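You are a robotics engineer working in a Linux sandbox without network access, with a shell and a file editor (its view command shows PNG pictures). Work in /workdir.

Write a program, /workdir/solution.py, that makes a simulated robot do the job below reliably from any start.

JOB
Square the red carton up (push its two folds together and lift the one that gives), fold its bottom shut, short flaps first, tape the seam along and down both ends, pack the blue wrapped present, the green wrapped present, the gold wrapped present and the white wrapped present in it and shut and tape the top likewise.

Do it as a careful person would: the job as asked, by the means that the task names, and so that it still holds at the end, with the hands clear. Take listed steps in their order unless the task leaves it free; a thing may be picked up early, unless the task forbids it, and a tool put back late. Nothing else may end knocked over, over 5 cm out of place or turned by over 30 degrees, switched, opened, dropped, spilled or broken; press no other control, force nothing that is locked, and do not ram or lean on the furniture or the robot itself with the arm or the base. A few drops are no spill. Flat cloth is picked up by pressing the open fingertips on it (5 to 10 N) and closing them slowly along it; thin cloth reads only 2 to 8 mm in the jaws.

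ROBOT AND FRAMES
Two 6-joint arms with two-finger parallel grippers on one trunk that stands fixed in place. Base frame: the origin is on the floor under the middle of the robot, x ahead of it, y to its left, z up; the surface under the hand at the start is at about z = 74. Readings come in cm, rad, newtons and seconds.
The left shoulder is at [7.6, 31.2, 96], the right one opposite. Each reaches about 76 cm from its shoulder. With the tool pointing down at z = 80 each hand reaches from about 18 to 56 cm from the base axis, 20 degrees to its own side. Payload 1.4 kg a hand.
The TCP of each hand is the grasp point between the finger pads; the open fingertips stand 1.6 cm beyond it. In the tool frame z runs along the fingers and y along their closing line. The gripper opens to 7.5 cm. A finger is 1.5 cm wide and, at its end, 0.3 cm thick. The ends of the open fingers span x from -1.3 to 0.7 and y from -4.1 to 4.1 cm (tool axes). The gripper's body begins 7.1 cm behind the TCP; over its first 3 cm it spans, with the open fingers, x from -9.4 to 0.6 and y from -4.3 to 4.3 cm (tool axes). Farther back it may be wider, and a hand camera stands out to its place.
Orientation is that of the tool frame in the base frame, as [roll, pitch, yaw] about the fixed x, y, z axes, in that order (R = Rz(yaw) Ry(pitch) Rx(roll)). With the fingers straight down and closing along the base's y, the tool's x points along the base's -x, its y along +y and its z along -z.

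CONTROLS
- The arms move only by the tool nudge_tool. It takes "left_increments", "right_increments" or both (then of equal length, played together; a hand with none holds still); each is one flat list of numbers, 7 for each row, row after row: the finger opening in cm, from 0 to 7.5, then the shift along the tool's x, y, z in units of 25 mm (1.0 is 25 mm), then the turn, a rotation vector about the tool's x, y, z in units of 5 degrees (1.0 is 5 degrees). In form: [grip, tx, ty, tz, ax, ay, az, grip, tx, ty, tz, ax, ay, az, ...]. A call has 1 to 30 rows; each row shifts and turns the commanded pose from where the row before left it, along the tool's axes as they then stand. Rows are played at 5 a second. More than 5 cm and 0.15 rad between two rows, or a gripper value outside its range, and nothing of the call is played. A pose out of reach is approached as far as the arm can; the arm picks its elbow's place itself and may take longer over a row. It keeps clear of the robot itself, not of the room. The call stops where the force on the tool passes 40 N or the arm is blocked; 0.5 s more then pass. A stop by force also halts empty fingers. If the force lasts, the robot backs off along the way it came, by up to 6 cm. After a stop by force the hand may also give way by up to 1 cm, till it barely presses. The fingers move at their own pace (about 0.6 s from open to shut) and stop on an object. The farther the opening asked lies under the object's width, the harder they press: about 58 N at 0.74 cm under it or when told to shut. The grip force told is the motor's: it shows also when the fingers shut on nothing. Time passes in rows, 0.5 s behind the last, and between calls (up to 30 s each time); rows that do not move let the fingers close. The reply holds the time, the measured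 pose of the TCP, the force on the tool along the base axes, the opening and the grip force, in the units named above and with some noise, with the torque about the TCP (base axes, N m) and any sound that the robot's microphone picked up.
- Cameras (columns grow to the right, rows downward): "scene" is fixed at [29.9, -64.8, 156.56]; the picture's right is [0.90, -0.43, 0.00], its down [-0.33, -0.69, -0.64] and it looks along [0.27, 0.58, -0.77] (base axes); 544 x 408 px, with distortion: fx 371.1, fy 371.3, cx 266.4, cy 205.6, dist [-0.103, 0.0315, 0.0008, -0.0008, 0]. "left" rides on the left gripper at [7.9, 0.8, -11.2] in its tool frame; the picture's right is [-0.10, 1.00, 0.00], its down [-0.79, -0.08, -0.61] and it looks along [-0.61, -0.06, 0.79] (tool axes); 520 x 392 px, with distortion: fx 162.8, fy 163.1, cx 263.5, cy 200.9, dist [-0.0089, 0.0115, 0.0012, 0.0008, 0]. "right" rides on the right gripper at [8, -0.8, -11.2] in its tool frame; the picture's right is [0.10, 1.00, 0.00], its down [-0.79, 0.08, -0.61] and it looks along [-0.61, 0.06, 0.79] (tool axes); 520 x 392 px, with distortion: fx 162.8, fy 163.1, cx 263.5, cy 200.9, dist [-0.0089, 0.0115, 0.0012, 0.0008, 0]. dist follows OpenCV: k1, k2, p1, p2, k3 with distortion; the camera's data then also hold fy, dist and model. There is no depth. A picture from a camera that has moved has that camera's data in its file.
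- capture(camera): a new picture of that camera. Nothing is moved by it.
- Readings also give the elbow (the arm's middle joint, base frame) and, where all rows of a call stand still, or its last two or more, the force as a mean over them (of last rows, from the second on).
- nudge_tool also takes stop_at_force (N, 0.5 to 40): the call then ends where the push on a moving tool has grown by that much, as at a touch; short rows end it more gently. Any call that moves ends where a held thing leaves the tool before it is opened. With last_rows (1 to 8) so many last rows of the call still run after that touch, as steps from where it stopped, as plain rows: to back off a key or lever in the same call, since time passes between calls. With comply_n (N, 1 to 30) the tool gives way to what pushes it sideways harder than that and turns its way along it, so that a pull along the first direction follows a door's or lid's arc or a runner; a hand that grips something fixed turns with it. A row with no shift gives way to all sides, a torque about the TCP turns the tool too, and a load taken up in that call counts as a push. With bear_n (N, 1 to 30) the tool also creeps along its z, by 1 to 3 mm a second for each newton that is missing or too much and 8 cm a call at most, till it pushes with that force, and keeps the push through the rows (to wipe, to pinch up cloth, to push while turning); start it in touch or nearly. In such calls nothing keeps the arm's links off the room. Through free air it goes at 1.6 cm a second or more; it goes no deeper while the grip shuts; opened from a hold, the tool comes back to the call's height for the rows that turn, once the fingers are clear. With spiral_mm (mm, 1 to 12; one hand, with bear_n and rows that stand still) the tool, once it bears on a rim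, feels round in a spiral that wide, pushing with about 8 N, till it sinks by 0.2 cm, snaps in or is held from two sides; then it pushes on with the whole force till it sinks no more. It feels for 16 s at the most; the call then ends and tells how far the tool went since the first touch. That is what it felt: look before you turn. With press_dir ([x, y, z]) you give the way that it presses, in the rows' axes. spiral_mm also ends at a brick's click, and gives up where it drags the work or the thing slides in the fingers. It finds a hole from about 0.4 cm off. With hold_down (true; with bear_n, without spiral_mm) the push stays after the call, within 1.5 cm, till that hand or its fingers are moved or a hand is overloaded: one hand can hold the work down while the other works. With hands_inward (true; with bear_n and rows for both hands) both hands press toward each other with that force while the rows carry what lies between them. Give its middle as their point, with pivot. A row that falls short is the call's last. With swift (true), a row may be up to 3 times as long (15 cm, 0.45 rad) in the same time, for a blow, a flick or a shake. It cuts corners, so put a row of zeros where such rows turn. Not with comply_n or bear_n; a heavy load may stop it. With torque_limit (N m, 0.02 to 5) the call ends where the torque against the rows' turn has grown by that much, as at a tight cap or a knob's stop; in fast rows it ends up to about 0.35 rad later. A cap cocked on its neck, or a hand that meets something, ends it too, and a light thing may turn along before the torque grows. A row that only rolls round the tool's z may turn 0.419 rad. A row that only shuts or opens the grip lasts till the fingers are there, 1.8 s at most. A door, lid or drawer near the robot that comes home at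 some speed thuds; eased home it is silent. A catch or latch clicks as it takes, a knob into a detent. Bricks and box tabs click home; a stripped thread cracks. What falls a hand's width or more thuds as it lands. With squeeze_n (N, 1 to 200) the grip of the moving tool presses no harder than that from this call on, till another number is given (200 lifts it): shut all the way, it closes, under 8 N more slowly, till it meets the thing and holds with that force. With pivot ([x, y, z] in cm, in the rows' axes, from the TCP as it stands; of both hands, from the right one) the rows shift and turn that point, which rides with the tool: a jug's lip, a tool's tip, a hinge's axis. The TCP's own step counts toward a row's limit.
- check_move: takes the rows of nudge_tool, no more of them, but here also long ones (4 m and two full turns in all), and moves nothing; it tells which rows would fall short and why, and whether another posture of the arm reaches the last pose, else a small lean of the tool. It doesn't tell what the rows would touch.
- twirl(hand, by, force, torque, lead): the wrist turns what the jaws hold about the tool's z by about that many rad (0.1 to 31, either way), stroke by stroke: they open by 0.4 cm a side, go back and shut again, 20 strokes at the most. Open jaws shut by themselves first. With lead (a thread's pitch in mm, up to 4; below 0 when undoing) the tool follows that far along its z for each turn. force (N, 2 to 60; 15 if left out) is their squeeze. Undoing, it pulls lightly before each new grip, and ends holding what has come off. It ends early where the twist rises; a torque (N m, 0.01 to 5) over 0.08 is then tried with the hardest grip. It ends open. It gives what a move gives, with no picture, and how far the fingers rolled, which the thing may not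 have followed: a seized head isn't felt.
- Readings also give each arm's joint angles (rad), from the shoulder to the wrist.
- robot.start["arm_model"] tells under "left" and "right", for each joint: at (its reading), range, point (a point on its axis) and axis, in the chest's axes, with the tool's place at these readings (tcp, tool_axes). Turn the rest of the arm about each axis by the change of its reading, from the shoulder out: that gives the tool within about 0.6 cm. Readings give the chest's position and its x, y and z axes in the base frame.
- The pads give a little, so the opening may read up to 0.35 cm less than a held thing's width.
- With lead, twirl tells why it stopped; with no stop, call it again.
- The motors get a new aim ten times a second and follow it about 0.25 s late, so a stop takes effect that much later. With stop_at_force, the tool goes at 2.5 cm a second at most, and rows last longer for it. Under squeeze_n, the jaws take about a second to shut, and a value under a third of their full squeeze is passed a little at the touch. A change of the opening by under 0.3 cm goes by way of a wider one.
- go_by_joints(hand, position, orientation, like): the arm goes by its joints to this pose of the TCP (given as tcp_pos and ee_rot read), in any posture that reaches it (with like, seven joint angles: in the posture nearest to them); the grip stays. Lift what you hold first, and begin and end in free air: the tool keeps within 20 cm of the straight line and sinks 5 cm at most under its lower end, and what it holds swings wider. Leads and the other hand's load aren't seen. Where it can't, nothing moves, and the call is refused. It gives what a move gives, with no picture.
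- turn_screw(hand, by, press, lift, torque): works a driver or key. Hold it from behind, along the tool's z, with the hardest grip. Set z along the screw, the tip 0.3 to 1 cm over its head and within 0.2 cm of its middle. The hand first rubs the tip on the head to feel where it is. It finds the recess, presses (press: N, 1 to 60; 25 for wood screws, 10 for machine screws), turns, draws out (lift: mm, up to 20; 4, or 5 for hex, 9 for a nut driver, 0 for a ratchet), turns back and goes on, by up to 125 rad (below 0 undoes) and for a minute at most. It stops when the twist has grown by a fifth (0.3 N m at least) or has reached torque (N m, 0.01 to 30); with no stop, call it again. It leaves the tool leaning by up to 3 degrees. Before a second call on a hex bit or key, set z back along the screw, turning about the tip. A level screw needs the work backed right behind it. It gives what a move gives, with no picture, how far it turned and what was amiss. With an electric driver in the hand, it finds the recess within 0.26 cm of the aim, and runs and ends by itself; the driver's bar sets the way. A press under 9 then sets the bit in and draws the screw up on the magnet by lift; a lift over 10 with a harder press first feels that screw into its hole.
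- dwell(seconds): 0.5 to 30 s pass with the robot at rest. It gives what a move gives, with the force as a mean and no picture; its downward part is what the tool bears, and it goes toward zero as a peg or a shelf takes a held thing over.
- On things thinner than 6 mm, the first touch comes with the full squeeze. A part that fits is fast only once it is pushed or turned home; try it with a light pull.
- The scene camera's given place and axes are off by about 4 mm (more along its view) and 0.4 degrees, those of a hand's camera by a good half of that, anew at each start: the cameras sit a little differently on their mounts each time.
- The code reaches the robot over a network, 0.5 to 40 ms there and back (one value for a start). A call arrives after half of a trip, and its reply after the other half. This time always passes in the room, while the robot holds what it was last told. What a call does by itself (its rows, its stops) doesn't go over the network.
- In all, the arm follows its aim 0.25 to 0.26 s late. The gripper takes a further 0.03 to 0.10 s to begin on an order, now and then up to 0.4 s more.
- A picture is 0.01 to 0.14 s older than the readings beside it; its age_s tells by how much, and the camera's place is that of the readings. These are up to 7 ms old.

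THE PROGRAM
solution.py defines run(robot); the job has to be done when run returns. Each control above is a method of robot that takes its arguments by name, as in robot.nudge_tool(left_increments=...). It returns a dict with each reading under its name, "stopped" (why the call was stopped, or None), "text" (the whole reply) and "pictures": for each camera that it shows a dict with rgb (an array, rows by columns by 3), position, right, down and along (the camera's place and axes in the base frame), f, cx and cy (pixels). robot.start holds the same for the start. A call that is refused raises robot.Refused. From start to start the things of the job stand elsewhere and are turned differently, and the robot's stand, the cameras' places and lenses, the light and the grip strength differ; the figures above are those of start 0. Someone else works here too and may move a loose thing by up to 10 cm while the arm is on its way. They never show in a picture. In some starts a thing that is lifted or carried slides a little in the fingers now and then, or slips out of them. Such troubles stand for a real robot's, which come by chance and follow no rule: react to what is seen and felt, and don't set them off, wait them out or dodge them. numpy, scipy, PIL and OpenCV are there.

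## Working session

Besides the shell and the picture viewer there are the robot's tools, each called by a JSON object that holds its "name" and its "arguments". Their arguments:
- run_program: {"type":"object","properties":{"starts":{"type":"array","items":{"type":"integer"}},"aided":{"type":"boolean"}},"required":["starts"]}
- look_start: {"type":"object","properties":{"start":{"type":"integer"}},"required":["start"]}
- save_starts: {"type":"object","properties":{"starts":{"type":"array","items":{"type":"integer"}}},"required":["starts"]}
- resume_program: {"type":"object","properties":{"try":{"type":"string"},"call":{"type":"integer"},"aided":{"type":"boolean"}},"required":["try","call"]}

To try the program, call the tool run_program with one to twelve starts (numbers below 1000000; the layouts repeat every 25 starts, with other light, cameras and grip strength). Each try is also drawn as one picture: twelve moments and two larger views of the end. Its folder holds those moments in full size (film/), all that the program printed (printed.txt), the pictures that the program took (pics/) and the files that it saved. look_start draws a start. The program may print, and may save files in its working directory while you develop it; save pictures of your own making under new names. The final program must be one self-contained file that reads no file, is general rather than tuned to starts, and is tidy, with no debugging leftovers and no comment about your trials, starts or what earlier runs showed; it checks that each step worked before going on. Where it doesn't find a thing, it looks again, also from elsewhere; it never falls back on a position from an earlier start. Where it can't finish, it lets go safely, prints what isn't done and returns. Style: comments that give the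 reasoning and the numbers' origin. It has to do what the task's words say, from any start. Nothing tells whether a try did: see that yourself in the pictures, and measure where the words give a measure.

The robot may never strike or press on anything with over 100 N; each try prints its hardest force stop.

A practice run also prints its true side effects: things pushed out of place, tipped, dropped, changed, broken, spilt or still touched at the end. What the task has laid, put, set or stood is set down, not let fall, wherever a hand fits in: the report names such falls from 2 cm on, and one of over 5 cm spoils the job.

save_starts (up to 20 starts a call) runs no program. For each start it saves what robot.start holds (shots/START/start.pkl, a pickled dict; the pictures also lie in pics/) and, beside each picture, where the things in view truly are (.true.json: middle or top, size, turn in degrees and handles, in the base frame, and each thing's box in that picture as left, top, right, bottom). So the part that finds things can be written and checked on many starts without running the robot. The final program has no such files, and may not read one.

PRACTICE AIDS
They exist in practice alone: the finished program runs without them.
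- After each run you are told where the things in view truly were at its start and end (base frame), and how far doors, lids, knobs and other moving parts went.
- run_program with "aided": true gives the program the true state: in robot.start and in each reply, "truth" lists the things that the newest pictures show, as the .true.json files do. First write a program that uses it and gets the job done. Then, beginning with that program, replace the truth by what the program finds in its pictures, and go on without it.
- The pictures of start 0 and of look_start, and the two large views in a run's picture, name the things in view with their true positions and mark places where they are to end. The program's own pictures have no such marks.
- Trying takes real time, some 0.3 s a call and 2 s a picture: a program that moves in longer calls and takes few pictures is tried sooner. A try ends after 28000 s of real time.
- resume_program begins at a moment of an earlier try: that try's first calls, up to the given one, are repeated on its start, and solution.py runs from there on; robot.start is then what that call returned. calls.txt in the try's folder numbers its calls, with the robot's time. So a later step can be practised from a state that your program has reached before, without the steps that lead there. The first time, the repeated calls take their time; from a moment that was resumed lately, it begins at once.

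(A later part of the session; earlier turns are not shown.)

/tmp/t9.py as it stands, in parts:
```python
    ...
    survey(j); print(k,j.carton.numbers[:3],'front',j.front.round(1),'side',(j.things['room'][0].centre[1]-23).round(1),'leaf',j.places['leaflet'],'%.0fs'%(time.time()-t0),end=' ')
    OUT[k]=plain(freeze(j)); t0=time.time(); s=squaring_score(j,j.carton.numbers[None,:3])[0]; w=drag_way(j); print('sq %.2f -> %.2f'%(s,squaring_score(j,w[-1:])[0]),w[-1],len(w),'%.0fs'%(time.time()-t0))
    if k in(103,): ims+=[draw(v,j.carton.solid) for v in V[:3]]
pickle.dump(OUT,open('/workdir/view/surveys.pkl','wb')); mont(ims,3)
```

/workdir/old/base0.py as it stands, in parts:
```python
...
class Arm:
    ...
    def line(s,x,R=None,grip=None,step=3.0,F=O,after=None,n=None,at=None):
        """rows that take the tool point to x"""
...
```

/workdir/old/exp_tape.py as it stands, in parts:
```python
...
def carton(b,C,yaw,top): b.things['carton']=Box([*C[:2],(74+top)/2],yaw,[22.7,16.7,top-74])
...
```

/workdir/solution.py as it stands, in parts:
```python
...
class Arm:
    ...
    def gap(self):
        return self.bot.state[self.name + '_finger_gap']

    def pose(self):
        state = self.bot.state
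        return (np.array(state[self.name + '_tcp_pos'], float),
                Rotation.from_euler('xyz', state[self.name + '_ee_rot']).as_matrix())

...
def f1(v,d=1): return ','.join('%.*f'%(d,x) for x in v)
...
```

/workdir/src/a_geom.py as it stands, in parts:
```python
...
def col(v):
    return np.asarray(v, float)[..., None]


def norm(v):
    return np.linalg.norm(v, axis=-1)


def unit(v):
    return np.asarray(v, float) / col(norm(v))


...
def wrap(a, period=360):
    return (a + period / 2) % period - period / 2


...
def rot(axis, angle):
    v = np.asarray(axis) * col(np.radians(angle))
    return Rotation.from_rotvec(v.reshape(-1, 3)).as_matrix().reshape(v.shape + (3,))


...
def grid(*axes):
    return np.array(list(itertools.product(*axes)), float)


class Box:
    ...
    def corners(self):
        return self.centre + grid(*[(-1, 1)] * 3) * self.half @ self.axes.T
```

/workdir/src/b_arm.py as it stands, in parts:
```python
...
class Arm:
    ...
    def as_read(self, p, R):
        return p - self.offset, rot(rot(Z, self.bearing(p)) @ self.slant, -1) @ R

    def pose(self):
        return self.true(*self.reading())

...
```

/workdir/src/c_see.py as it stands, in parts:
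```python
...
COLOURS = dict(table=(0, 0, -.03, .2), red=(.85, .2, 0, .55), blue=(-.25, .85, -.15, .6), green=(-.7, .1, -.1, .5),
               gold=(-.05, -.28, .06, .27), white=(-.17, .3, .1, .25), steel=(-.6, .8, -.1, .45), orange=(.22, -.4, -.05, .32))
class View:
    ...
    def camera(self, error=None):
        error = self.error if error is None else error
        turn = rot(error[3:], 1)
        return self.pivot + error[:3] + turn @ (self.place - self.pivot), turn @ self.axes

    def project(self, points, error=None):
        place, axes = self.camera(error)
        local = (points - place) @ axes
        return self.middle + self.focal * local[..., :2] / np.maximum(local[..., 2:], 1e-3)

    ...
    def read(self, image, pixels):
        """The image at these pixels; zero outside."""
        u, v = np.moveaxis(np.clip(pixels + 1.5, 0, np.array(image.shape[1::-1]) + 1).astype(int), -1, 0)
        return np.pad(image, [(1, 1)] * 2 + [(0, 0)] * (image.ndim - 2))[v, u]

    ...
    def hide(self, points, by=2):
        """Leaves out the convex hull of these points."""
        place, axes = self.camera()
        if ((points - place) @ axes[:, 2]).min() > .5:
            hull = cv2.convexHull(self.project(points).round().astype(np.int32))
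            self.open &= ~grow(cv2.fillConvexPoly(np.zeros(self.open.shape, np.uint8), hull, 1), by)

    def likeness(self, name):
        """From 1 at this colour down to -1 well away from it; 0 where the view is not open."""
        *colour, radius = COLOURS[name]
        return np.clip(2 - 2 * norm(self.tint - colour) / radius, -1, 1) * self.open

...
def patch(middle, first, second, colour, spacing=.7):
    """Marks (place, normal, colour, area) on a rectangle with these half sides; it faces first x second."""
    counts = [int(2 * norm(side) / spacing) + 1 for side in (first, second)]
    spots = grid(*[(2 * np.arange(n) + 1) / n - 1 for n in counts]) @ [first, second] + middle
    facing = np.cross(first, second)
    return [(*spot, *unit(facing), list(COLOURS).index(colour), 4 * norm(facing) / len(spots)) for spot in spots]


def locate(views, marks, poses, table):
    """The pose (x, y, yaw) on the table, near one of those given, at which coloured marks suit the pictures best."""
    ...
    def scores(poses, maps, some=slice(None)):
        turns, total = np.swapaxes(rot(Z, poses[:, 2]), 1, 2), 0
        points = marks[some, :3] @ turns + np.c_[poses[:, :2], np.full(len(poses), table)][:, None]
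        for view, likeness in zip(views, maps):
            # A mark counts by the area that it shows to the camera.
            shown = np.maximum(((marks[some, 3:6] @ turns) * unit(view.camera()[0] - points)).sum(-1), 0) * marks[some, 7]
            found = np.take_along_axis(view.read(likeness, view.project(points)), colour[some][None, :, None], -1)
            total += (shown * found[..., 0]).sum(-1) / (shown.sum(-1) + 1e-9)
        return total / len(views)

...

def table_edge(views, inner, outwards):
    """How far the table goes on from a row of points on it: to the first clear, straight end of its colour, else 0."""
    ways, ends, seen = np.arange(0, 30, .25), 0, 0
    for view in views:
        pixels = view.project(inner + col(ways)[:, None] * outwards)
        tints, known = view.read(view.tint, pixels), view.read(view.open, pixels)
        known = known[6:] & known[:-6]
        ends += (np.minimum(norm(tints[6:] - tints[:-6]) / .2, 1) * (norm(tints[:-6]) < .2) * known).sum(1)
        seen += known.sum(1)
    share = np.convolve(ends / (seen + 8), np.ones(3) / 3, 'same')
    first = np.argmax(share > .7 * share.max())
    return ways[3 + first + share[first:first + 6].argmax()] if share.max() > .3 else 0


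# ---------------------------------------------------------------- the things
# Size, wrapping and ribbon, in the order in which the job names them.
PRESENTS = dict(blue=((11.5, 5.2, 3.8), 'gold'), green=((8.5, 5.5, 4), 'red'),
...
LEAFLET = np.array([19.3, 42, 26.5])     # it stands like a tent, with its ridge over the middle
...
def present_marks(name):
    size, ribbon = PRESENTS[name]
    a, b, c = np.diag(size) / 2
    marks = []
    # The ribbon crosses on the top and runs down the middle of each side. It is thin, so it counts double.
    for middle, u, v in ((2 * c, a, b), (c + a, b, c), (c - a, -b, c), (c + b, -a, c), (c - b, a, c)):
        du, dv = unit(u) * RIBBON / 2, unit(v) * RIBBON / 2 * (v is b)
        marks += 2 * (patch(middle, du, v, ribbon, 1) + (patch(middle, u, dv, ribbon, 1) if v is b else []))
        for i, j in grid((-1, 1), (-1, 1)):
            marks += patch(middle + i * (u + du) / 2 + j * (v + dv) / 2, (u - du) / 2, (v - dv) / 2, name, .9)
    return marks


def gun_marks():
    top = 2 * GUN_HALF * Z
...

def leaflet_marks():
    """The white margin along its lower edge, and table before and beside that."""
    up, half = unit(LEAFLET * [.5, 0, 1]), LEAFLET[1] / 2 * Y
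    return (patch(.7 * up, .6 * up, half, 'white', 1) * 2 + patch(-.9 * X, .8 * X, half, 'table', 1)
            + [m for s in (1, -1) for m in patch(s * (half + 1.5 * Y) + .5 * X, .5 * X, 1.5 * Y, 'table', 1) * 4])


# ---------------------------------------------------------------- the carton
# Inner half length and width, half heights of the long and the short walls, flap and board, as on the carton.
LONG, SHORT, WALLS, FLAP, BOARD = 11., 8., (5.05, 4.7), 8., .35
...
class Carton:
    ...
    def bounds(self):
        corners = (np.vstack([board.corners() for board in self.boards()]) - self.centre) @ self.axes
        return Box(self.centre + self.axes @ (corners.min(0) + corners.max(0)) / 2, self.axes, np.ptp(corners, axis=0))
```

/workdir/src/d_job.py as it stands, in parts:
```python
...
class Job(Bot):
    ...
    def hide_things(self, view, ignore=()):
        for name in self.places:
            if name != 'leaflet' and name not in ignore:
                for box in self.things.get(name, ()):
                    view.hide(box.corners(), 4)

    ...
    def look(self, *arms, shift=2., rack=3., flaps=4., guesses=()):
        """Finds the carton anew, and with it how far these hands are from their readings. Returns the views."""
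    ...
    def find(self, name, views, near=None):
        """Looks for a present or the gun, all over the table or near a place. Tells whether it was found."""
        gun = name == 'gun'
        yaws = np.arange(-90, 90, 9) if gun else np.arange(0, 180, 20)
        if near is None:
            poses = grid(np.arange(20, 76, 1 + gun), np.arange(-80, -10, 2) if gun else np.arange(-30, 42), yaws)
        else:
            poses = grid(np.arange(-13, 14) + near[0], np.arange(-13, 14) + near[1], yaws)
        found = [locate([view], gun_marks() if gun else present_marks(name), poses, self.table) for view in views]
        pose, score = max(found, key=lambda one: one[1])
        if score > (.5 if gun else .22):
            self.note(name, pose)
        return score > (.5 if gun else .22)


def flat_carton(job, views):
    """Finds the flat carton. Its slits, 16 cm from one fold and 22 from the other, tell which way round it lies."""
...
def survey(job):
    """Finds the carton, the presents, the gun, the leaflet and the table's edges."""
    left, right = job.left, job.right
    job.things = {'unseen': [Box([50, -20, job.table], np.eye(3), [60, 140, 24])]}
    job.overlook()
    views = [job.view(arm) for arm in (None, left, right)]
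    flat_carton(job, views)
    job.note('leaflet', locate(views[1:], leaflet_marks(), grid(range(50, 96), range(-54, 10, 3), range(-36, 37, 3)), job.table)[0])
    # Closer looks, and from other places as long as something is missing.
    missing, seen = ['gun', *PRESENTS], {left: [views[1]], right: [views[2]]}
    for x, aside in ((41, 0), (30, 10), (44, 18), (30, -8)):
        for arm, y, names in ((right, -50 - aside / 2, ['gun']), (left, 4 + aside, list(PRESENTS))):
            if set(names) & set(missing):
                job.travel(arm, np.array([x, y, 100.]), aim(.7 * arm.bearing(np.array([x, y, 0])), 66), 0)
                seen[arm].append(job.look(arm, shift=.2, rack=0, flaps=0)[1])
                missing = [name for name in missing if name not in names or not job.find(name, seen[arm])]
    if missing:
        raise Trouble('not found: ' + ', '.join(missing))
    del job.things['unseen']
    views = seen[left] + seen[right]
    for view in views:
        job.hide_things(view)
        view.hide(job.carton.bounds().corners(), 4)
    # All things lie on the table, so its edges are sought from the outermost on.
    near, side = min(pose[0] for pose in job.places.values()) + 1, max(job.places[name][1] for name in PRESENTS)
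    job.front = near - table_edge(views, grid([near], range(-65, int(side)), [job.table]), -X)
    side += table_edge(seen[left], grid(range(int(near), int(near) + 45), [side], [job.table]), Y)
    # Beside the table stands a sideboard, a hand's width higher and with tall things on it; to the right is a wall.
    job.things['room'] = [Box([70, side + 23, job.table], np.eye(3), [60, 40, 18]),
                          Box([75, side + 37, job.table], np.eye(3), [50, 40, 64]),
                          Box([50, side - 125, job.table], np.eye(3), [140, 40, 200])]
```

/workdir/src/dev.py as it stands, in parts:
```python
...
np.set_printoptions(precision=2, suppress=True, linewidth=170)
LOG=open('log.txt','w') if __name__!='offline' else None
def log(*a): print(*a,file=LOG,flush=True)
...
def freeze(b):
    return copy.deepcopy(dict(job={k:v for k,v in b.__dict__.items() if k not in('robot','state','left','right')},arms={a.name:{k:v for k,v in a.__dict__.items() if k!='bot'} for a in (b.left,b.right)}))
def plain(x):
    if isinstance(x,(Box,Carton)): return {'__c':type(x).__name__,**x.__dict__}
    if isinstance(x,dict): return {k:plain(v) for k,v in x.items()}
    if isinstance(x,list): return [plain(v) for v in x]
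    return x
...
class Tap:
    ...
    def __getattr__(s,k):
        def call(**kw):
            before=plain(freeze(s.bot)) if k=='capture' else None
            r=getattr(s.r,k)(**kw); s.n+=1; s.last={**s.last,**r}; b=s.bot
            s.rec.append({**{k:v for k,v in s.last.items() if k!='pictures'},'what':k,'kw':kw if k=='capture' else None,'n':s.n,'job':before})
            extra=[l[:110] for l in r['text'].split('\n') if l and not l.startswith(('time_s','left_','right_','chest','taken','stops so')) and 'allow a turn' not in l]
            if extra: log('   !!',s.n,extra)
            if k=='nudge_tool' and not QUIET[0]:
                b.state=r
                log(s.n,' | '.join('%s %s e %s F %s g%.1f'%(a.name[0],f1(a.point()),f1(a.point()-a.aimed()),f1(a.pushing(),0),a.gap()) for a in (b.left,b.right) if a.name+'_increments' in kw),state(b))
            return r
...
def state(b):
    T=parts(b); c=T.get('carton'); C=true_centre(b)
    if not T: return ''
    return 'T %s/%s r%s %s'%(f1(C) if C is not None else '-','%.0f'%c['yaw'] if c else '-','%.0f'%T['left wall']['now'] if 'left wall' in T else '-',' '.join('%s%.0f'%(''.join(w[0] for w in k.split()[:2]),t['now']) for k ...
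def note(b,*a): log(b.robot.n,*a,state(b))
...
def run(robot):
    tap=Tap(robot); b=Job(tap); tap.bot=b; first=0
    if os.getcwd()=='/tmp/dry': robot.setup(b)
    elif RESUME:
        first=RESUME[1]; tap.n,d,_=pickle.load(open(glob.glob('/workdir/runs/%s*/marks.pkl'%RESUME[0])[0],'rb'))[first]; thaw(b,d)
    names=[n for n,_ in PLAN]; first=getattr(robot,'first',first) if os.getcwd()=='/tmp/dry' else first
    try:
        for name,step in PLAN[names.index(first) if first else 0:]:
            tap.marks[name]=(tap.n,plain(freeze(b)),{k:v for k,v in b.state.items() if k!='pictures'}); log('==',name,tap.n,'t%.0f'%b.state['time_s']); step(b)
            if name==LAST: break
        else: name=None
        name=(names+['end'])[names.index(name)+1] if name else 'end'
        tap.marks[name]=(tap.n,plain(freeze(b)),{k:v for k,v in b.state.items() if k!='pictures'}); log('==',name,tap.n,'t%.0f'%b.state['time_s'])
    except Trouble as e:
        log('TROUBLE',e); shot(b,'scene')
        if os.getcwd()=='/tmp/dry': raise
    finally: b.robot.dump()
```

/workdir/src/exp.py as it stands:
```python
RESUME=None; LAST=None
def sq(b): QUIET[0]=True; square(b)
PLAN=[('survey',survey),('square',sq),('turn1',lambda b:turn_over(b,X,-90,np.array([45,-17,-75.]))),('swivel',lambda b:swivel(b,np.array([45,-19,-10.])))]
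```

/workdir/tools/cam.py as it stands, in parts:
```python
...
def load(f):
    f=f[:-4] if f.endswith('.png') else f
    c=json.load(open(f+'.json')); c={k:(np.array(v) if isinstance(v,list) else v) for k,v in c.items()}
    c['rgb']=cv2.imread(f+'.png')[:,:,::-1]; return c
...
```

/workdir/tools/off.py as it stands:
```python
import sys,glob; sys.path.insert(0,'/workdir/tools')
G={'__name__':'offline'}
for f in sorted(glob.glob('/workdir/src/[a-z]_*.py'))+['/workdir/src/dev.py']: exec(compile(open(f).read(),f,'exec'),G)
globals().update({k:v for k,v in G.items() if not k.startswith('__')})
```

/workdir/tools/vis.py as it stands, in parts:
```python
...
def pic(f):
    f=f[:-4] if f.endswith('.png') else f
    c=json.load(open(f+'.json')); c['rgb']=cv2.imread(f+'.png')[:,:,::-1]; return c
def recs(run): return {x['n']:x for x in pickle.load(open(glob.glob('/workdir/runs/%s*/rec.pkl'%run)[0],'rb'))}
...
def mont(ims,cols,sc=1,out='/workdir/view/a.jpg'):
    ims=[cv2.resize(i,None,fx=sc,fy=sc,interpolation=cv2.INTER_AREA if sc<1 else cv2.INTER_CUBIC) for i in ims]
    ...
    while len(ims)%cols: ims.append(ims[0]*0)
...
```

View /workdir/view/a.jpg

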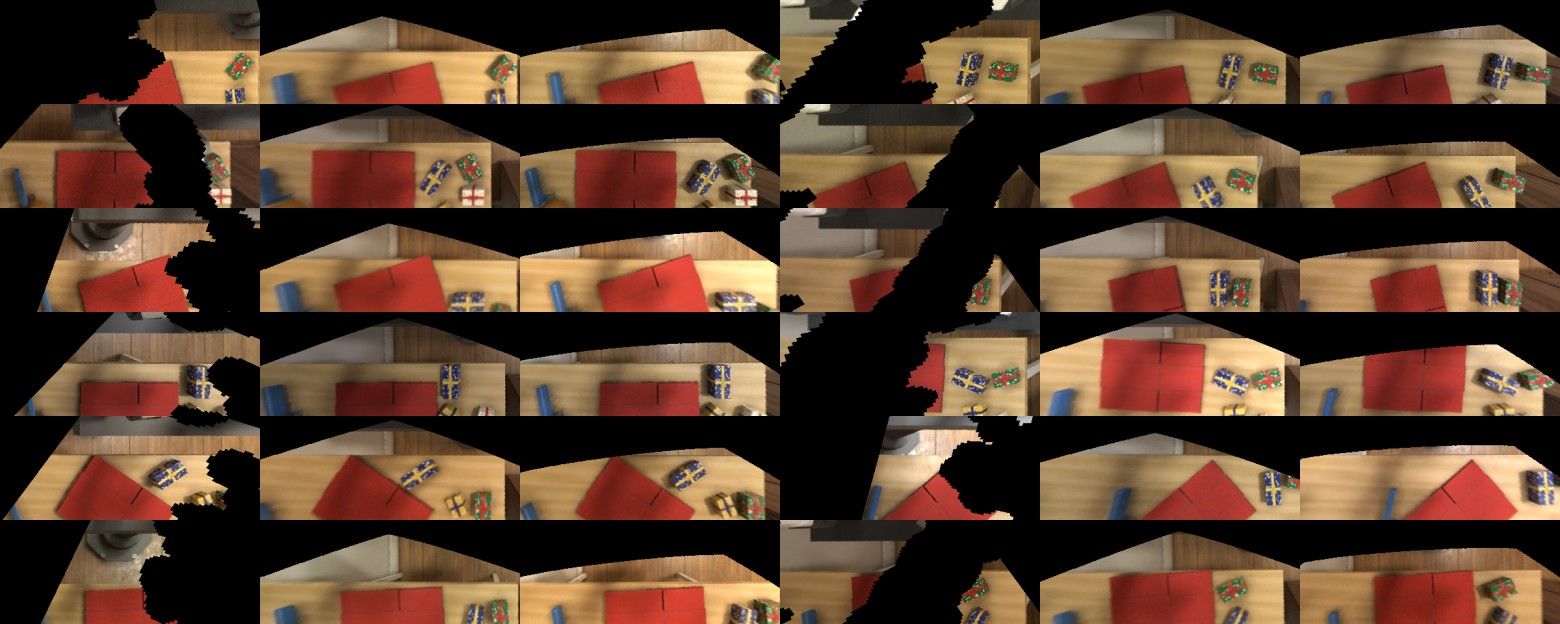

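```bash
cd /workdir; cat > /tmp/t11.py <<'E'
import sys; sys.path.insert(0,'/workdir/tools')
from vis import *
D=pickle.load(open('/tmp/views.pkl','rb')); tiles=[]
for k,vs in D.items():
    V=[]
    for d in vs: v=object.__new__(View); v.__dict__=d; V.append(v)
    ways=np.arange(0,30,.25); inner=grid([42],range(-65,10),[74.]); st=0;n=0
    for v in V[1:]:
        px=v.project(inner+col(ways)[:,None]*-X); t=v.read(v.tint,px); kn=v.read(v.open&(v.red<.7),px); kn=kn[4:]&kn[:-4]
        st+=(np.minimum(norm(t[4:]-t[:-4]),.15)*kn).sum(1); n+=kn.sum(1)
    s=st/(n+8); pk=[i for i in range(1,len(s)-1) if s[i]>=s[max(0,i-5):i+6].max() and s[i]>.04]
    print(k,' '.join('%.1f:%.2f'%(42-ways[i+2],s[i]) for i in pk))
    if k in (102,107):
        c={102:(73.6,-18.3,-13),107:(68,-20,-2)}[k]; A=rot(Z,c[2]); foot=np.array([c[0],c[1],74])-A@X*9.65; up=unit(LEAFLET*[.5,0,1])
        g=np.stack(np.meshgrid(np.arange(32,-4,-.1),np.arange(25,-25,-.1),indexing='ij'),-1); P=foot+(g[...,:1]*up+g[...,1:]*Y)@A.T
        tiles+=[v.read(v.rgb,v.project(P))[:,:,::-1].astype(np.uint8) for v in V]
mont(tiles,3)
E
python3 /tmp/t11.py
```

```text
100 40.0:0.05 29.8:0.14
101 39.2:0.05 37.2:0.06 25.2:0.13 15.5:0.09
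102 37.2:0.07 31.8:0.06 27.2:0.07 24.8:0.13 14.8:0.12
103 40.8:0.07 35.0:0.04 29.5:0.14 15.8:0.12
104 40.5:0.05 33.8:0.04 29.8:0.13
105 40.2:0.06 36.8:0.05 34.0:0.05 29.5:0.14 15.8:0.10
106 36.2:0.09 32.8:0.04 29.8:0.14 15.8:0.11
107 40.2:0.08 38.5:0.08 36.8:0.07 34.2:0.06 32.0:0.06 19.8:0.12 16.0:0.12
108 37.2:0.06 35.8:0.06 34.0:0.06 32.0:0.06 29.5:0.05 24.8:0.13 16.0:0.12
109 37.5:0.05 25.0:0.12
110 34.0:0.14
111 40.0:0.05 37.0:0.06 34.8:0.06 29.5:0.13 15.8:0.08
```

View /workdir/view/a.jpg

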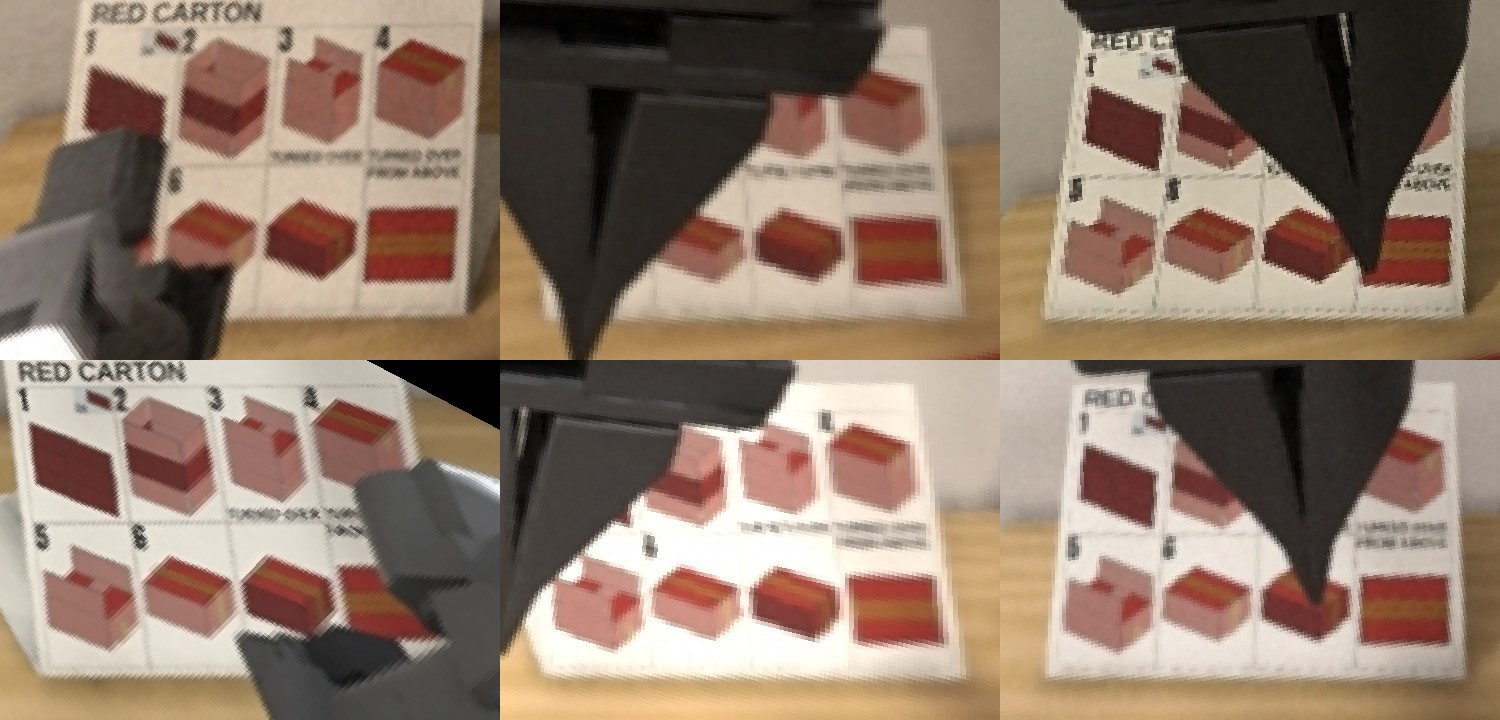

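```bash
cd /workdir; python3 - <<'E'
import re
s=open('src/c_see.py').read()
a=s.index('def table_edge'); b=s.index('# ---------------------------------------------------------------- the things')
s=s[:a]+'''def table_edge(views, inner, outwards):
    """How far the table goes on from a row of points on it: to the first change of tint all along the row, else 0."""
    ways, change, seen = np.arange(0, 30, .25), 0, 0
    for view in views:
        pixels = view.project(inner + col(ways)[:, None] * outwards)
        tints, known = view.read(view.tint, pixels), view.read(view.open, pixels)
        known = known[4:] & known[:-4]
        # The grain changes the tint by about 0.05, the edge by over 0.15 even against a wooden floor.
        change += (np.minimum(norm(tints[4:] - tints[:-4]) / .15, 1) * known).sum(1)
        seen += known.sum(1)
    share = change / (seen + 8)
    first = np.argmax(share > .68)
    return ways[2 + first + share[first:first + 5].argmax()] if share.max() > .68 else 0


'''+s[b:]
a=s.index('def leaflet_marks'); b=s.index('# ---------------------------------------------------------------- the carton')
s=s[:a]+'''def leaflet_marks():
    """The white margin along its lower edge, the reddest pictures above that, and table before and beside it."""
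    up, half = unit(LEAFLET * [.5, 0, 1]), LEAFLET[1] / 2 * Y
    return (patch(1.2 * up, up, half, 'white', 1) + patch(-.9 * X, .8 * X, half, 'table', 1)
            + [m for y in (-5.3, -15.8) for m in patch(7.3 * up + y * Y, 2.2 * up, 2.8 * Y, 'red', 1) * 2]
            + [m for s in (1, -1) for m in patch(s * (half + 1.5 * Y) + .5 * X, .5 * X, 1.5 * Y, 'table', 1) * 4])


'''+s[b:]
open('src/c_see.py','w').write(s)
s=open('src/d_job.py').read()
s=s.replace("locate(views[1:], leaflet_marks()","locate(views, leaflet_marks()")
open('src/d_job.py','w').write(s)
s=open('/tmp/t9.py').read()
s=s.replace("OUT[k]=plain(freeze(j))","del j.travel,j.view,j.find; OUT[k]=(plain(freeze(j)),{a:b for a,b in j.state.items() if a!='pictures'})").replace("t0=time.time(); s=squaring_score","print(); continue; s=squaring_score").replace("; mont(ims,3)","")
open('/tmp/t9.py','w').write(s)
E
python3 /tmp/t9.py
```

```text
100 [ 50.68 -18.81 -75.78] front 29.9 side 29.2 leaf [ 78.85 -16.97   0.5 ] 7s 
101 [ 51.33 -30.85 -78.33] front 25.3 side 24.1 leaf [ 70.42 -17.28  -5.6 ] 5s 
102 [ 40.84 -29.33 -90.81] front 24.7 side 18.7 leaf [ 64.05 -15.95 -12.6 ] 5s 
103 [ 50.78 -35.09 -69.97] front 15.8 side 13.7 leaf [ 69.07 -35.05   8.65] 5s 
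(MISSED green)104 [ 45.65 -18.6  -72.2 ] front 25.4 side 28.9 leaf [ 71.95 -15.8   16.25] 6s 
105 [ 52.87 -26.38  13.02] front 29.3 side 14.3 leaf [ 77.3  -35.27  -1.  ] 5s 
106 [ 49.71 -20.52 -90.02] front 29.8 side 25.0 leaf [ 78.85 -21.87  -0.15] 5s 
107 [ 34.3  -25.96 -93.5 ] front 19.7 side 24.4 leaf [ 58.58 -19.03  -2.1 ] 5s 
108 [  46.01  -25.74 -124.26] front 24.9 side 24.1 leaf [ 70.8  -15.35  -8.75] 5s 
109 [ 48.67  -9.64 -49.49] front 24.9 side 33.9 leaf [ 72.57 -12.22  -2.4 ] 5s 
110 [ 49.24 -18.09 -87.42] front 34.1 side 29.3 leaf [ 83.42 -17.12   0.5 ] 6s 
111 [ 43.32 -21.96 -86.57] front 29.8 side 24.3 leaf [ 74.85 -12.73   6.65] 5s 
```

```bash
cd /workdir; python3 - <<'E'
import sys; sys.path.insert(0,'/workdir/tools')
from vis import *
S=pickle.load(open('view/surveys.pkl','rb'))
for k in S:
    P=S[k][0]['job']['places']; R=recs('043_start%d'%k); T=[t for x in R.values() for t in x['truth']]
    out=[]
    for n in PRESENTS:
        t=[t for t in T if t['name']=='wrapped present' and t['size'][0]==PRESENTS[n][0][0]][0]
        out.append('%s %s'%(n,f1(np.r_[P[n][:2]-t['centre'][:2],wrap(P[n][2]-t['yaw'],180)])))
    print(k,*out,'gun',P['gun'])
E
```

```text
100 blue -0.4,-0.2,0.8 green -0.1,-0.3,0.3 gold -0.4,0.0,1.9 white -0.5,-0.1,0.5 gun [ 43.35 -54.    10.75]
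101 blue 0.3,0.4,-0.5 green 0.3,0.4,-0.4 gold 0.0,0.3,0.1 white 0.2,0.4,1.2 gun [ 49.7  -57.88  -5.  ]
102 blue -0.1,-0.6,-0.1 green 0.0,-0.4,0.3 gold -0.0,-0.4,-0.9 white -0.1,-0.5,0.8 gun [ 39.88 -62.03  14.35]
103 blue 0.2,-1.0,-0.1 green 0.2,-0.7,-0.5 gold 0.5,-1.0,0.3 white -37.9,-37.4,-19.8 gun [ 52.42 -67.73  -0.65]
104 blue 0.2,-0.5,-0.1 green 0.0,0.0,0.0 gold 0.0,-0.4,0.0 white -38.9,-53.2,52.7 gun [ 43.13 -53.35  15.1 ]
105 blue 0.1,-0.0,-0.5 green -0.1,0.1,0.5 gold -0.1,0.1,-0.8 white -0.1,0.0,-0.3 gun [ 50.8  -67.47  -3.8 ]
106 blue -0.1,-0.2,0.3 green 0.4,0.2,2.3 gold 0.2,-0.0,0.9 white 0.0,-0.0,0.2 gun [ 42.72 -58.5   10.4 ]
107 blue 0.2,-0.5,0.3 green 0.3,-0.3,-1.0 gold 0.1,-0.5,-1.1 white 0.2,-0.5,-1.5 gun [ 44.2 -56.8 -14. ]
108 blue 0.2,-0.4,-1.5 green 0.3,-0.1,-0.5 gold 0.3,-0.5,-0.3 white 10.8,-42.1,41.2 gun [ 47.5  -62.57  22.35]
109 blue 0.2,0.5,-0.6 green 0.2,0.3,-0.4 gold -0.4,-0.3,0.3 white -0.4,0.2,0.5 gun [ 42.28 -35.43 -14.35]
110 blue -0.3,0.2,-0.6 green -0.2,0.1,0.6 gold -0.5,0.2,1.9 white -0.4,0.2,0.8 gun [ 47.63 -53.8   11.5 ]
111 blue -0.4,-0.8,0.2 green -0.5,-1.0,-0.2 gold -0.2,-0.4,1.9 white -0.4,-0.5,0.1 gun [ 49.35 -54.65   6.5 ]
```

```bash
cd /workdir; cat > /tmp/t12.py <<'E'
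import sys; sys.path.insert(0,'/workdir/tools')
from vis import *
S=pickle.load(open('view/surveys.pkl','rb'))
class Play:
    def __init__(s,run): s.R=recs(run); s.run=run; s.start=s.R[2]; s.n=0; s.last={}; s.q={'scene':[2,2,2,2,2,2,2],'left':[3,6,6,6,6],'right':[4,7,7,7,7]}
    def capture(s,camera):
        n=s.q[camera].pop(0); return {**s.R[n],'pictures':{camera:pic('/workdir/runs/%s/pics/%03d_%s'%(s.run,n,camera))}}
off.G['log']=lambda *a:None
def parts_(v,marks,pose):
    m=np.array(marks); A=rot(Z,pose[2]); P=m[:,:3]@A.T+[pose[0],pose[1],74]; sh=np.maximum(((m[:,3:6]@A.T)*unit(v.camera()[0]-P)).sum(-1),0)*m[:,7]
    return [ (v.read(v.likeness(list(COLOURS)[int(c)]),v.project(P))*sh)[m[:,6]==c].sum()/sh[m[:,6]==c].sum() for c in (m[0,6],m[-1,6])]
VV={}
for k in range(100,112):
    j=Job(Play('043_start%d'%k)); V=[j.view(a) for a in (None,j.left,j.right)]; flat_carton(j,V); V+=[j.look(a,shift=.2,rack=0,flaps=0)[1] for a in (j.right,j.left)]
    T=[t for x in j.robot.R.values() for t in x['truth']]; out=[]
    for n in PRESENTS:
        t=[t for t in T if t['name']=='wrapped present' and t['size'][0]==PRESENTS[n][0][0]][0]; s=n
        for v in (V[1],V[4]):
            p,sc=locate([v],present_marks(n),grid(np.arange(20,76),np.arange(-30,42),np.arange(0,180,20)),74)
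            s+=' %s%.2f(%s)'%('' if norm(p[:2]-t['centre'][:2])<2 else 'XX',sc,f1(parts_(v,present_marks(n),p)))
        out.append(s)
    print(k,*out,sep=' | ')
E
python3 /tmp/t12.py
```

```text
100 | blue 0.51(0.6,0.5) 0.63(0.9,0.5) | green 0.52(0.9,0.3) XX0.00(0.0,0.0) | gold 0.19(-0.6,0.6) 0.35(-0.0,0.6) | white XX0.23(-1.0,0.9) 0.26(0.2,0.3)
101 | blue 0.66(0.9,0.5) 0.52(0.6,0.5) | green 0.59(1.0,0.4) XX0.02(0.0,0.0) | gold 0.35(0.0,0.6) 0.63(0.7,0.6) | white XX0.30(-0.1,0.5) 0.62(0.8,0.5)
102 | blue 0.61(0.9,0.4) 0.66(0.7,0.6) | green 0.56(0.9,0.3) 0.29(0.3,0.3) | gold 0.27(-0.3,0.6) 0.56(0.4,0.6) | white XX0.28(-0.2,0.5) 0.82(1.0,0.7)
103 | blue 0.52(0.6,0.5) 0.72(0.9,0.6) | green 0.52(1.0,0.3) 0.69(1.0,0.5) | gold 0.24(-0.4,0.6) 0.34(0.1,0.5) | white XX0.32(-1.0,1.0) XX0.29(-0.2,0.6)
104 | blue 0.45(0.5,0.4) 0.70(0.9,0.6) | green XX0.00(0.0,0.0) XX0.00(0.0,0.0) | gold 0.23(-0.3,0.5) 0.45(0.2,0.6) | white XX0.29(-0.9,0.9) XX0.22(-0.2,0.4)
105 | blue 0.63(0.9,0.5) 0.71(0.9,0.6) | green 0.50(0.9,0.3) 0.71(1.0,0.5) | gold 0.31(-0.2,0.6) 0.54(0.5,0.6) | white XX0.32(-1.0,1.0) 0.75(0.8,0.7)
106 | blue 0.74(0.9,0.6) 0.69(0.7,0.7) | green XX0.00(0.0,0.0) 0.43(0.9,0.2) | gold 0.48(0.3,0.6) 0.77(0.9,0.7) | white 0.78(0.9,0.7) 0.72(0.9,0.6)
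107 | blue 0.72(1.0,0.6) 0.76(0.8,0.8) | green 0.60(1.0,0.4) 0.09(0.1,0.1) | gold 0.38(0.1,0.6) 0.73(0.8,0.6) | white XX0.36(-1.0,1.0) 0.83(1.0,0.7)
108 | blue 0.72(0.9,0.6) 0.63(0.6,0.6) | green 0.51(0.9,0.2) 0.65(0.9,0.5) | gold 0.45(0.1,0.7) 0.73(0.9,0.6) | white XX0.32(-0.1,0.5) XX0.36(0.0,0.5)
109 | blue 0.82(0.9,0.7) XX0.00(0.0,0.0) | green 0.45(0.7,0.3) XX0.00(0.0,0.0) | gold 0.50(0.5,0.5) 0.63(0.8,0.5) | white XX0.28(-0.4,0.6) 0.68(0.8,0.6)
110 | blue 0.58(0.6,0.6) 0.75(0.9,0.7) | green 0.58(0.9,0.4) 0.42(0.7,0.2) | gold 0.21(-0.5,0.6) 0.25(-0.1,0.4) | white XX0.32(-1.0,1.0) 0.65(0.8,0.6)
111 | blue XX0.00(0.0,0.0) 0.66(0.9,0.5) | green 0.47(0.9,0.2) 0.70(1.0,0.5) | gold 0.18(-0.2,0.4) 0.24(-0.4,0.6) | white XX0.30(-1.0,1.0) 0.72(0.8,0.7)
```

```bash
cd /workdir; python3 - <<'E'
s=open('src/c_see.py').read()
s=s.replace('''            marks += patch(middle + i * (u + du) / 2 + j * (v + dv) / 2, (u - du) / 2, (v - dv) / 2, name, .9)
    return marks''','''            marks += patch(middle + i * (u + du) / 2 + j * (v + dv) / 2, (u - du) / 2, (v - dv) / 2, name, .9)
        if v is c:
            # Bare table lies before each side that faces the camera.
            marks += patch(middle - c + 1.6 * unit(middle - c), u, .8 * Z, 'table', 1.7)
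    return marks''')
open('src/c_see.py','w').write(s)
s=open('/tmp/t12.py').read()
s=s.replace("    T=[t","    j.note('leaflet',S[k][0]['job']['places']['leaflet'])\n    for v in V: v.hide(j.carton.bounds().corners(),2); v.hide(j.things['leaflet'][0].corners(),2)\n    T=[t")
s=s.replace("for c in (m[0,6],m[-1,6])","for c in (m[0,6],list(COLOURS).index(n),0)").replace("np.arange(20,76)","np.arange(25,76)")
open('/tmp/t12.py','w').write(s)
E
python3 /tmp/t12.py
```

```text
100 | blue XX0.13(0.0,0.0,1.0) 0.62(0.9,0.5,0.5) | green 0.54(0.9,0.3,0.9) XX0.15(0.0,-0.0,1.0) | gold XX0.17(0.0,0.0,1.0) XX0.16(0.0,-0.0,1.0) | white XX0.14(0.0,-0.0,1.0) XX0.15(0.0,0.0,1.0)
101 | blue 0.68(0.9,0.5,1.0) 0.52(0.6,0.5,0.4) | green 0.61(1.0,0.4,1.0) XX0.14(0.0,0.0,1.0) | gold XX0.16(0.0,0.0,1.0) 0.65(0.7,0.5,1.0) | white 0.48(0.4,0.4,1.0) 0.65(0.8,0.5,1.0)
102 | blue 0.63(0.9,0.4,1.0) XX0.14(0.0,0.0,1.0) | green 0.58(0.9,0.3,1.0) 0.29(0.3,0.3,nan) | gold XX0.16(0.0,0.0,1.0) 0.60(0.4,0.6,1.0) | white 0.64(0.6,0.7,0.6) 0.82(1.0,0.7,1.0)
103 | blue 0.57(0.6,0.5,1.0) 0.74(0.9,0.6,1.0) | green 0.54(1.0,0.3,0.8) 0.69(1.0,0.5,0.8) | gold XX0.20(-0.0,0.2,0.9) 0.41(0.1,0.5,1.0) | white XX0.37(-1.0,1.0,0.9) 0.59(0.5,0.6,1.0)
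104 | blue 0.49(0.5,0.4,0.9) 0.72(0.9,0.6,1.0) | green XX0.13(0.0,0.0,1.0) XX0.13(0.0,0.0,1.0) | gold XX0.15(-0.1,0.0,1.0) 0.50(0.2,0.6,1.0) | white XX0.23(-1.0,0.8,0.8) 0.40(0.3,0.3,1.0)
105 | blue 0.59(0.9,0.5,0.1) 0.68(0.9,0.6,-0.1) | green 0.53(0.9,0.3,1.0) 0.70(1.0,0.5,0.2) | gold XX0.13(0.0,0.0,1.0) 0.59(0.5,0.6,1.0) | white XX0.33(-1.0,1.0,0.7) 0.77(0.8,0.7,1.0)
106 | blue 0.74(0.9,0.6,0.7) 0.69(0.7,0.7,0.7) | green XX0.12(0.0,0.0,1.0) 0.50(0.9,0.2,1.0) | gold 0.51(0.4,0.5,1.0) 0.78(0.9,0.7,1.0) | white 0.79(0.9,0.7,1.0) 0.73(0.9,0.6,1.0)
107 | blue 0.74(1.0,0.6,1.0) XX0.12(0.0,0.0,1.0) | green 0.61(1.0,0.4,1.0) XX0.12(0.0,0.0,1.0) | gold 0.45(0.1,0.6,1.0) 0.73(0.8,0.6,1.0) | white 0.59(0.3,0.7,1.0) 0.84(1.0,0.7,1.0)
108 | blue 0.73(0.9,0.6,1.0) 0.62(0.7,0.6,0.6) | green 0.53(0.9,0.2,1.0) 0.63(0.9,0.5,0.1) | gold XX0.15(0.0,0.0,1.0) 0.73(0.9,0.6,0.9) | white 0.49(0.1,0.6,1.0) 0.73(0.7,0.7,1.0)
109 | blue 0.80(0.9,0.7,0.0) XX0.15(0.0,0.0,1.0) | green 0.42(0.7,0.3,0.0) XX0.14(0.0,0.0,1.0) | gold 0.42(0.3,0.4,1.0) 0.44(0.6,0.2,0.8) | white 0.64(0.5,0.7,1.0) 0.71(0.8,0.6,1.0)
110 | blue 0.59(0.6,0.6,0.7) 0.76(0.9,0.7,1.0) | green 0.56(0.9,0.4,0.2) 0.42(0.7,0.2,0.3) | gold XX0.11(-0.0,0.0,0.7) XX0.16(0.0,0.0,1.0) | white XX0.37(-1.0,1.0,1.0) 0.68(0.8,0.6,1.0)
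111 | blue 0.57(0.8,0.4,1.0) 0.67(0.9,0.5,1.0) | green 0.49(0.9,0.2,1.0) 0.70(1.0,0.5,nan) | gold 0.30(-0.2,0.4,1.0) XX0.18(0.0,0.1,0.8) | white 0.50(-0.0,0.7,1.0) 0.74(0.8,0.7,1.0)/tmp/t12.py:11: RuntimeWarning: invalid value encountered in scalar divide
  return [ (v.read(v.likeness(list(COLOURS)[int(c)]),v.project(P))*sh)[m[:,6]==c].sum()/sh[m[:,6]==c].sum() for c in (m[0,6],list(COLOURS).index(n),0)]
```

```bash
cd /workdir; python3 - <<'E'
s=open('src/c_see.py').read()
s=s.replace('''        if v is c:
            # Bare table lies before each side that faces the camera.
            marks += patch(middle - c + 1.6 * unit(middle - c), u, .8 * Z, 'table', 1.7)
''','')
s=s.replace('''            total += (shown * found[..., 0]).sum(-1) / (shown.sum(-1) + 1e-9)
''','''            kinds = np.eye(len(used))[colour[some]]
            sums, areas = (shown * found[..., 0]) @ kinds, shown @ kinds + 1e-9
            # One colour alone is not enough: much in the room is plain white.
            total += sums.sum(-1) / areas.sum(-1) + .5 * np.minimum((sums / areas).min(-1) + .3, 0)
''')
open('src/c_see.py','w').write(s)
s=open('/tmp/t12.py').read()
s=s.replace("list(COLOURS).index(n),0)","list(COLOURS).index(n))")
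open('/tmp/t12.py','w').write(s)
E
python3 /tmp/t12.py
```

```text
100 | blue 0.51(0.6,0.5) 0.63(0.9,0.5) | green 0.52(0.9,0.3) XX0.00(0.0,0.0) | gold XX0.03(0.0,0.1) 0.35(-0.0,0.6) | white XX0.00(0.0,0.0) 0.26(0.2,0.3)
101 | blue 0.66(0.9,0.5) 0.52(0.6,0.5) | green 0.59(1.0,0.4) XX0.02(0.0,0.0) | gold 0.35(0.0,0.6) 0.63(0.7,0.6) | white 0.41(0.4,0.4) 0.62(0.8,0.5)
102 | blue 0.61(0.9,0.4) 0.66(0.7,0.6) | green 0.56(0.9,0.3) 0.29(0.3,0.3) | gold XX0.02(0.0,0.0) 0.56(0.4,0.6) | white 0.65(0.6,0.7) 0.82(1.0,0.7)
103 | blue 0.52(0.6,0.5) 0.72(0.9,0.6) | green 0.52(1.0,0.3) 0.69(1.0,0.5) | gold XX0.09(-0.1,0.2) 0.34(0.1,0.5) | white XX0.04(0.0,0.1) 0.54(0.5,0.6)
104 | blue 0.46(0.5,0.4) 0.70(0.9,0.6) | green XX0.00(0.0,0.0) XX0.00(0.0,0.0) | gold 0.24(-0.3,0.6) 0.45(0.2,0.6) | white XX0.00(0.0,0.0) XX0.03(0.0,0.0)
105 | blue 0.63(0.9,0.5) 0.71(0.9,0.6) | green 0.50(0.9,0.3) 0.71(1.0,0.5) | gold 0.29(-0.2,0.6) 0.54(0.5,0.6) | white 0.45(0.4,0.5) 0.75(0.8,0.7)
106 | blue 0.74(0.9,0.6) 0.69(0.7,0.7) | green XX0.00(0.0,0.0) 0.43(0.9,0.2) | gold 0.46(0.4,0.5) 0.76(0.9,0.7) | white 0.78(0.9,0.7) 0.72(0.9,0.6)
107 | blue 0.72(1.0,0.6) 0.76(0.8,0.8) | green 0.60(1.0,0.4) 0.09(0.1,0.1) | gold 0.38(0.1,0.6) 0.73(0.8,0.6) | white 0.55(0.3,0.7) 0.83(1.0,0.7)
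108 | blue 0.71(0.9,0.6) 0.63(0.6,0.6) | green 0.51(0.9,0.2) 0.65(0.9,0.5) | gold 0.45(0.1,0.7) 0.73(0.9,0.6) | white XX0.10(-0.3,0.3) 0.70(0.7,0.7)
109 | blue 0.82(0.9,0.7) XX0.00(0.0,0.0) | green 0.45(0.7,0.3) XX0.00(0.0,0.0) | gold 0.50(0.5,0.5) 0.63(0.8,0.5) | white 0.61(0.5,0.7) 0.68(0.8,0.6)
110 | blue 0.58(0.6,0.6) 0.75(0.9,0.7) | green 0.58(0.9,0.4) 0.42(0.7,0.2) | gold XX0.03(-0.1,0.1) XX0.01(0.0,0.0) | white 0.59(0.3,0.8) 0.65(0.8,0.6)
111 | blue XX0.00(0.0,0.0) 0.66(0.9,0.5) | green 0.47(0.9,0.2) 0.70(1.0,0.5) | gold 0.18(-0.2,0.4) XX0.09(0.0,0.1) | white 0.44(-0.0,0.7) 0.72(0.8,0.7)
```

```bash
cd /workdir; python3 - <<'E'
s=open('src/d_job.py').read()
s=s.replace('''        found = [locate([view], gun''','''        for view in views:
            for box in self.things['carton'] + self.things['leaflet']:
                view.hide(box.corners())
        found = [locate([view], gun''')
s=s.replace("for x, aside in ((41, 0), (30, 10), (44, 18), (30, -8)):","for x, aside in ((41, 0), (50, 12), (30, 10), (48, -6), (40, 20), (30, -8)):")
s=s.replace("""        job.hide_things(view)
        view.hide(job.carton.bounds().corners(), 4)
""","""        job.hide_things(view)
""")
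open('src/d_job.py','w').write(s)
E
cat > tools/dry.py <<'E'
#!/usr/bin/env python3
"""dry.py [survey number] : plays solution.py on ideal arms; pictures show what is expected"""
import sys,os,pickle,numpy as np,glob,time
sys.path.insert(0,'/workdir/tools'); from scipy.spatial.transform import Rotation as Rot
os.makedirs('/tmp/dry',exist_ok=True); os.chdir('/tmp/dry')
M={'__name__':'dry'}; exec(compile(open('/workdir/solution.py').read(),'/workdir/solution.py','exec'),M)
Job=M['Job']
def look(s,*arms,guesses=(),**k): return [None]*(len(arms)+1)
Job.look=look; Job.find=lambda s,*a,**k:True; Job.view=lambda s,a=None:None
exec(open('/workdir/tools/dry_patch.py').read(),M)
class Fake:
    Refused=RuntimeError
    def __init__(s,d,state,first):
        s.d,s.first=d,first; s.start=dict(state,text='',stopped=None); s.start.pop('truth',None); s.r=dict(s.start); s.r['time_s']=0
    def setup(s,b): s.bot=b; M['thaw'](b,s.d)
    def capture(s,camera): return dict(s.r,pictures={camera:{}})
    def dwell(s,seconds): return s.r
    def nudge_tool(s,**k):
        s.r=dict(s.r)
        for a in (s.bot.left,s.bot.right):
            h=a.name
            if h+'_increments' not in k: continue
            p,R=a.as_read(a.p,a.R); s.r.update({h+'_tcp_pos':p,h+'_ee_rot':Rot.from_matrix(R).as_euler('xyz'),h+'_finger_gap':max(a.grip,getattr(a,'dry_gap',0))})
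        s.r['time_s']+=.5+.2*len(list(k.values())[0])/7
        return s.r
def one(f):
    try: t0=time.time(); M['run'](f); print('dry ok sim %.0f cpu %.1f'%(f.r['time_s'],time.time()-t0))
    except Exception as e:
        import traceback; print(''.join('  line %d %s\n'%(f.lineno,f.line[:140]) for f in traceback.extract_tb(e.__traceback__) if f.filename.endswith('solution.py') and f.name not in('play','row','move','shift','run')),repr(e))
if len(sys.argv)>1:
    for k in sys.argv[1:]:
        M['log']('#### ',k); print(k,end=' ')
        if k.isdigit(): one(Fake(*pickle.load(open('/workdir/view/surveys.pkl','rb'))[int(k)],'square'))
        else:
            run,step=k.split(':'); n,d,st=pickle.load(open(glob.glob('/workdir/runs/%s*/marks.pkl'%run)[0],'rb'))[step]; one(Fake(d,st,step))
elif M['RESUME']:
    run,step=M['RESUME']; n,d,st=pickle.load(open(glob.glob('/workdir/runs/%s*/marks.pkl'%run)[0],'rb'))[step]; print('resume at call',n); one(Fake(d,st,step))
E
cat > tools/dry_patch.py <<'E'
E
cat > tools/mk.sh <<'E'
cd /workdir; cat src/[a-z]_*.py src/dev.py src/exp.py > solution.py; tools/dry.py "$@"; [ -z "$NOPICK" ] && grep -E 'pick|####|DRY' /tmp/dry/log.txt
E
python3 /tmp/t9.py | cut -c1-100; tools/mk.sh 100 101 105 108
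```

```text
100 [ 50.68 -18.81 -75.78] front 29.9 side 29.2 leaf [ 78.85 -16.97   0.5 ] 6s 
101 [ 51.33 -30.85 -78.33] front 25.3 side 24.1 leaf [ 70.42 -17.28  -5.6 ] 6s 
102 [ 40.84 -29.33 -90.81] front 24.7 side 18.7 leaf [ 64.05 -15.95 -12.6 ] 7s 
103 [ 50.78 -35.09 -69.97] front 29.8 side 14.0 leaf [ 69.07 -35.05   8.65] 6s 
(MISSED green)104 [ 45.65 -18.6  -72.2 ] front 21.2 side 29.2 leaf [ 71.95 -15.8   16.25] 8s 
105 [ 52.87 -26.38  13.02] front 29.3 side 14.3 leaf [ 77.3  -35.27  -1.  ] 7s 
106 [ 49.71 -20.52 -90.02] front 29.8 side 25.0 leaf [ 78.85 -21.87  -0.15] 7s 
107 [ 34.3  -25.96 -93.5 ] front 19.7 side 24.4 leaf [ 58.58 -19.03  -2.1 ] 6s 
108 [  46.01  -25.74 -124.26] front 24.9 side 24.1 leaf [ 70.8  -15.35  -8.75] 9s 
109 [ 48.67  -9.64 -49.49] front 24.9 side 33.9 leaf [ 72.57 -12.22  -2.4 ] 7s 
(MISSED gold)110 [ 49.24 -18.09 -87.42] front 34.1 side 29.3 leaf [ 83.42 -17.12   0.5 ] 10s 
(MISSED gold)111 [ 43.27 -21.97 -86.58] front 29.8 side 24.3 leaf [ 74.85 -12.73   6.65] 10s bash: tools/mk.sh: Permission denied
```

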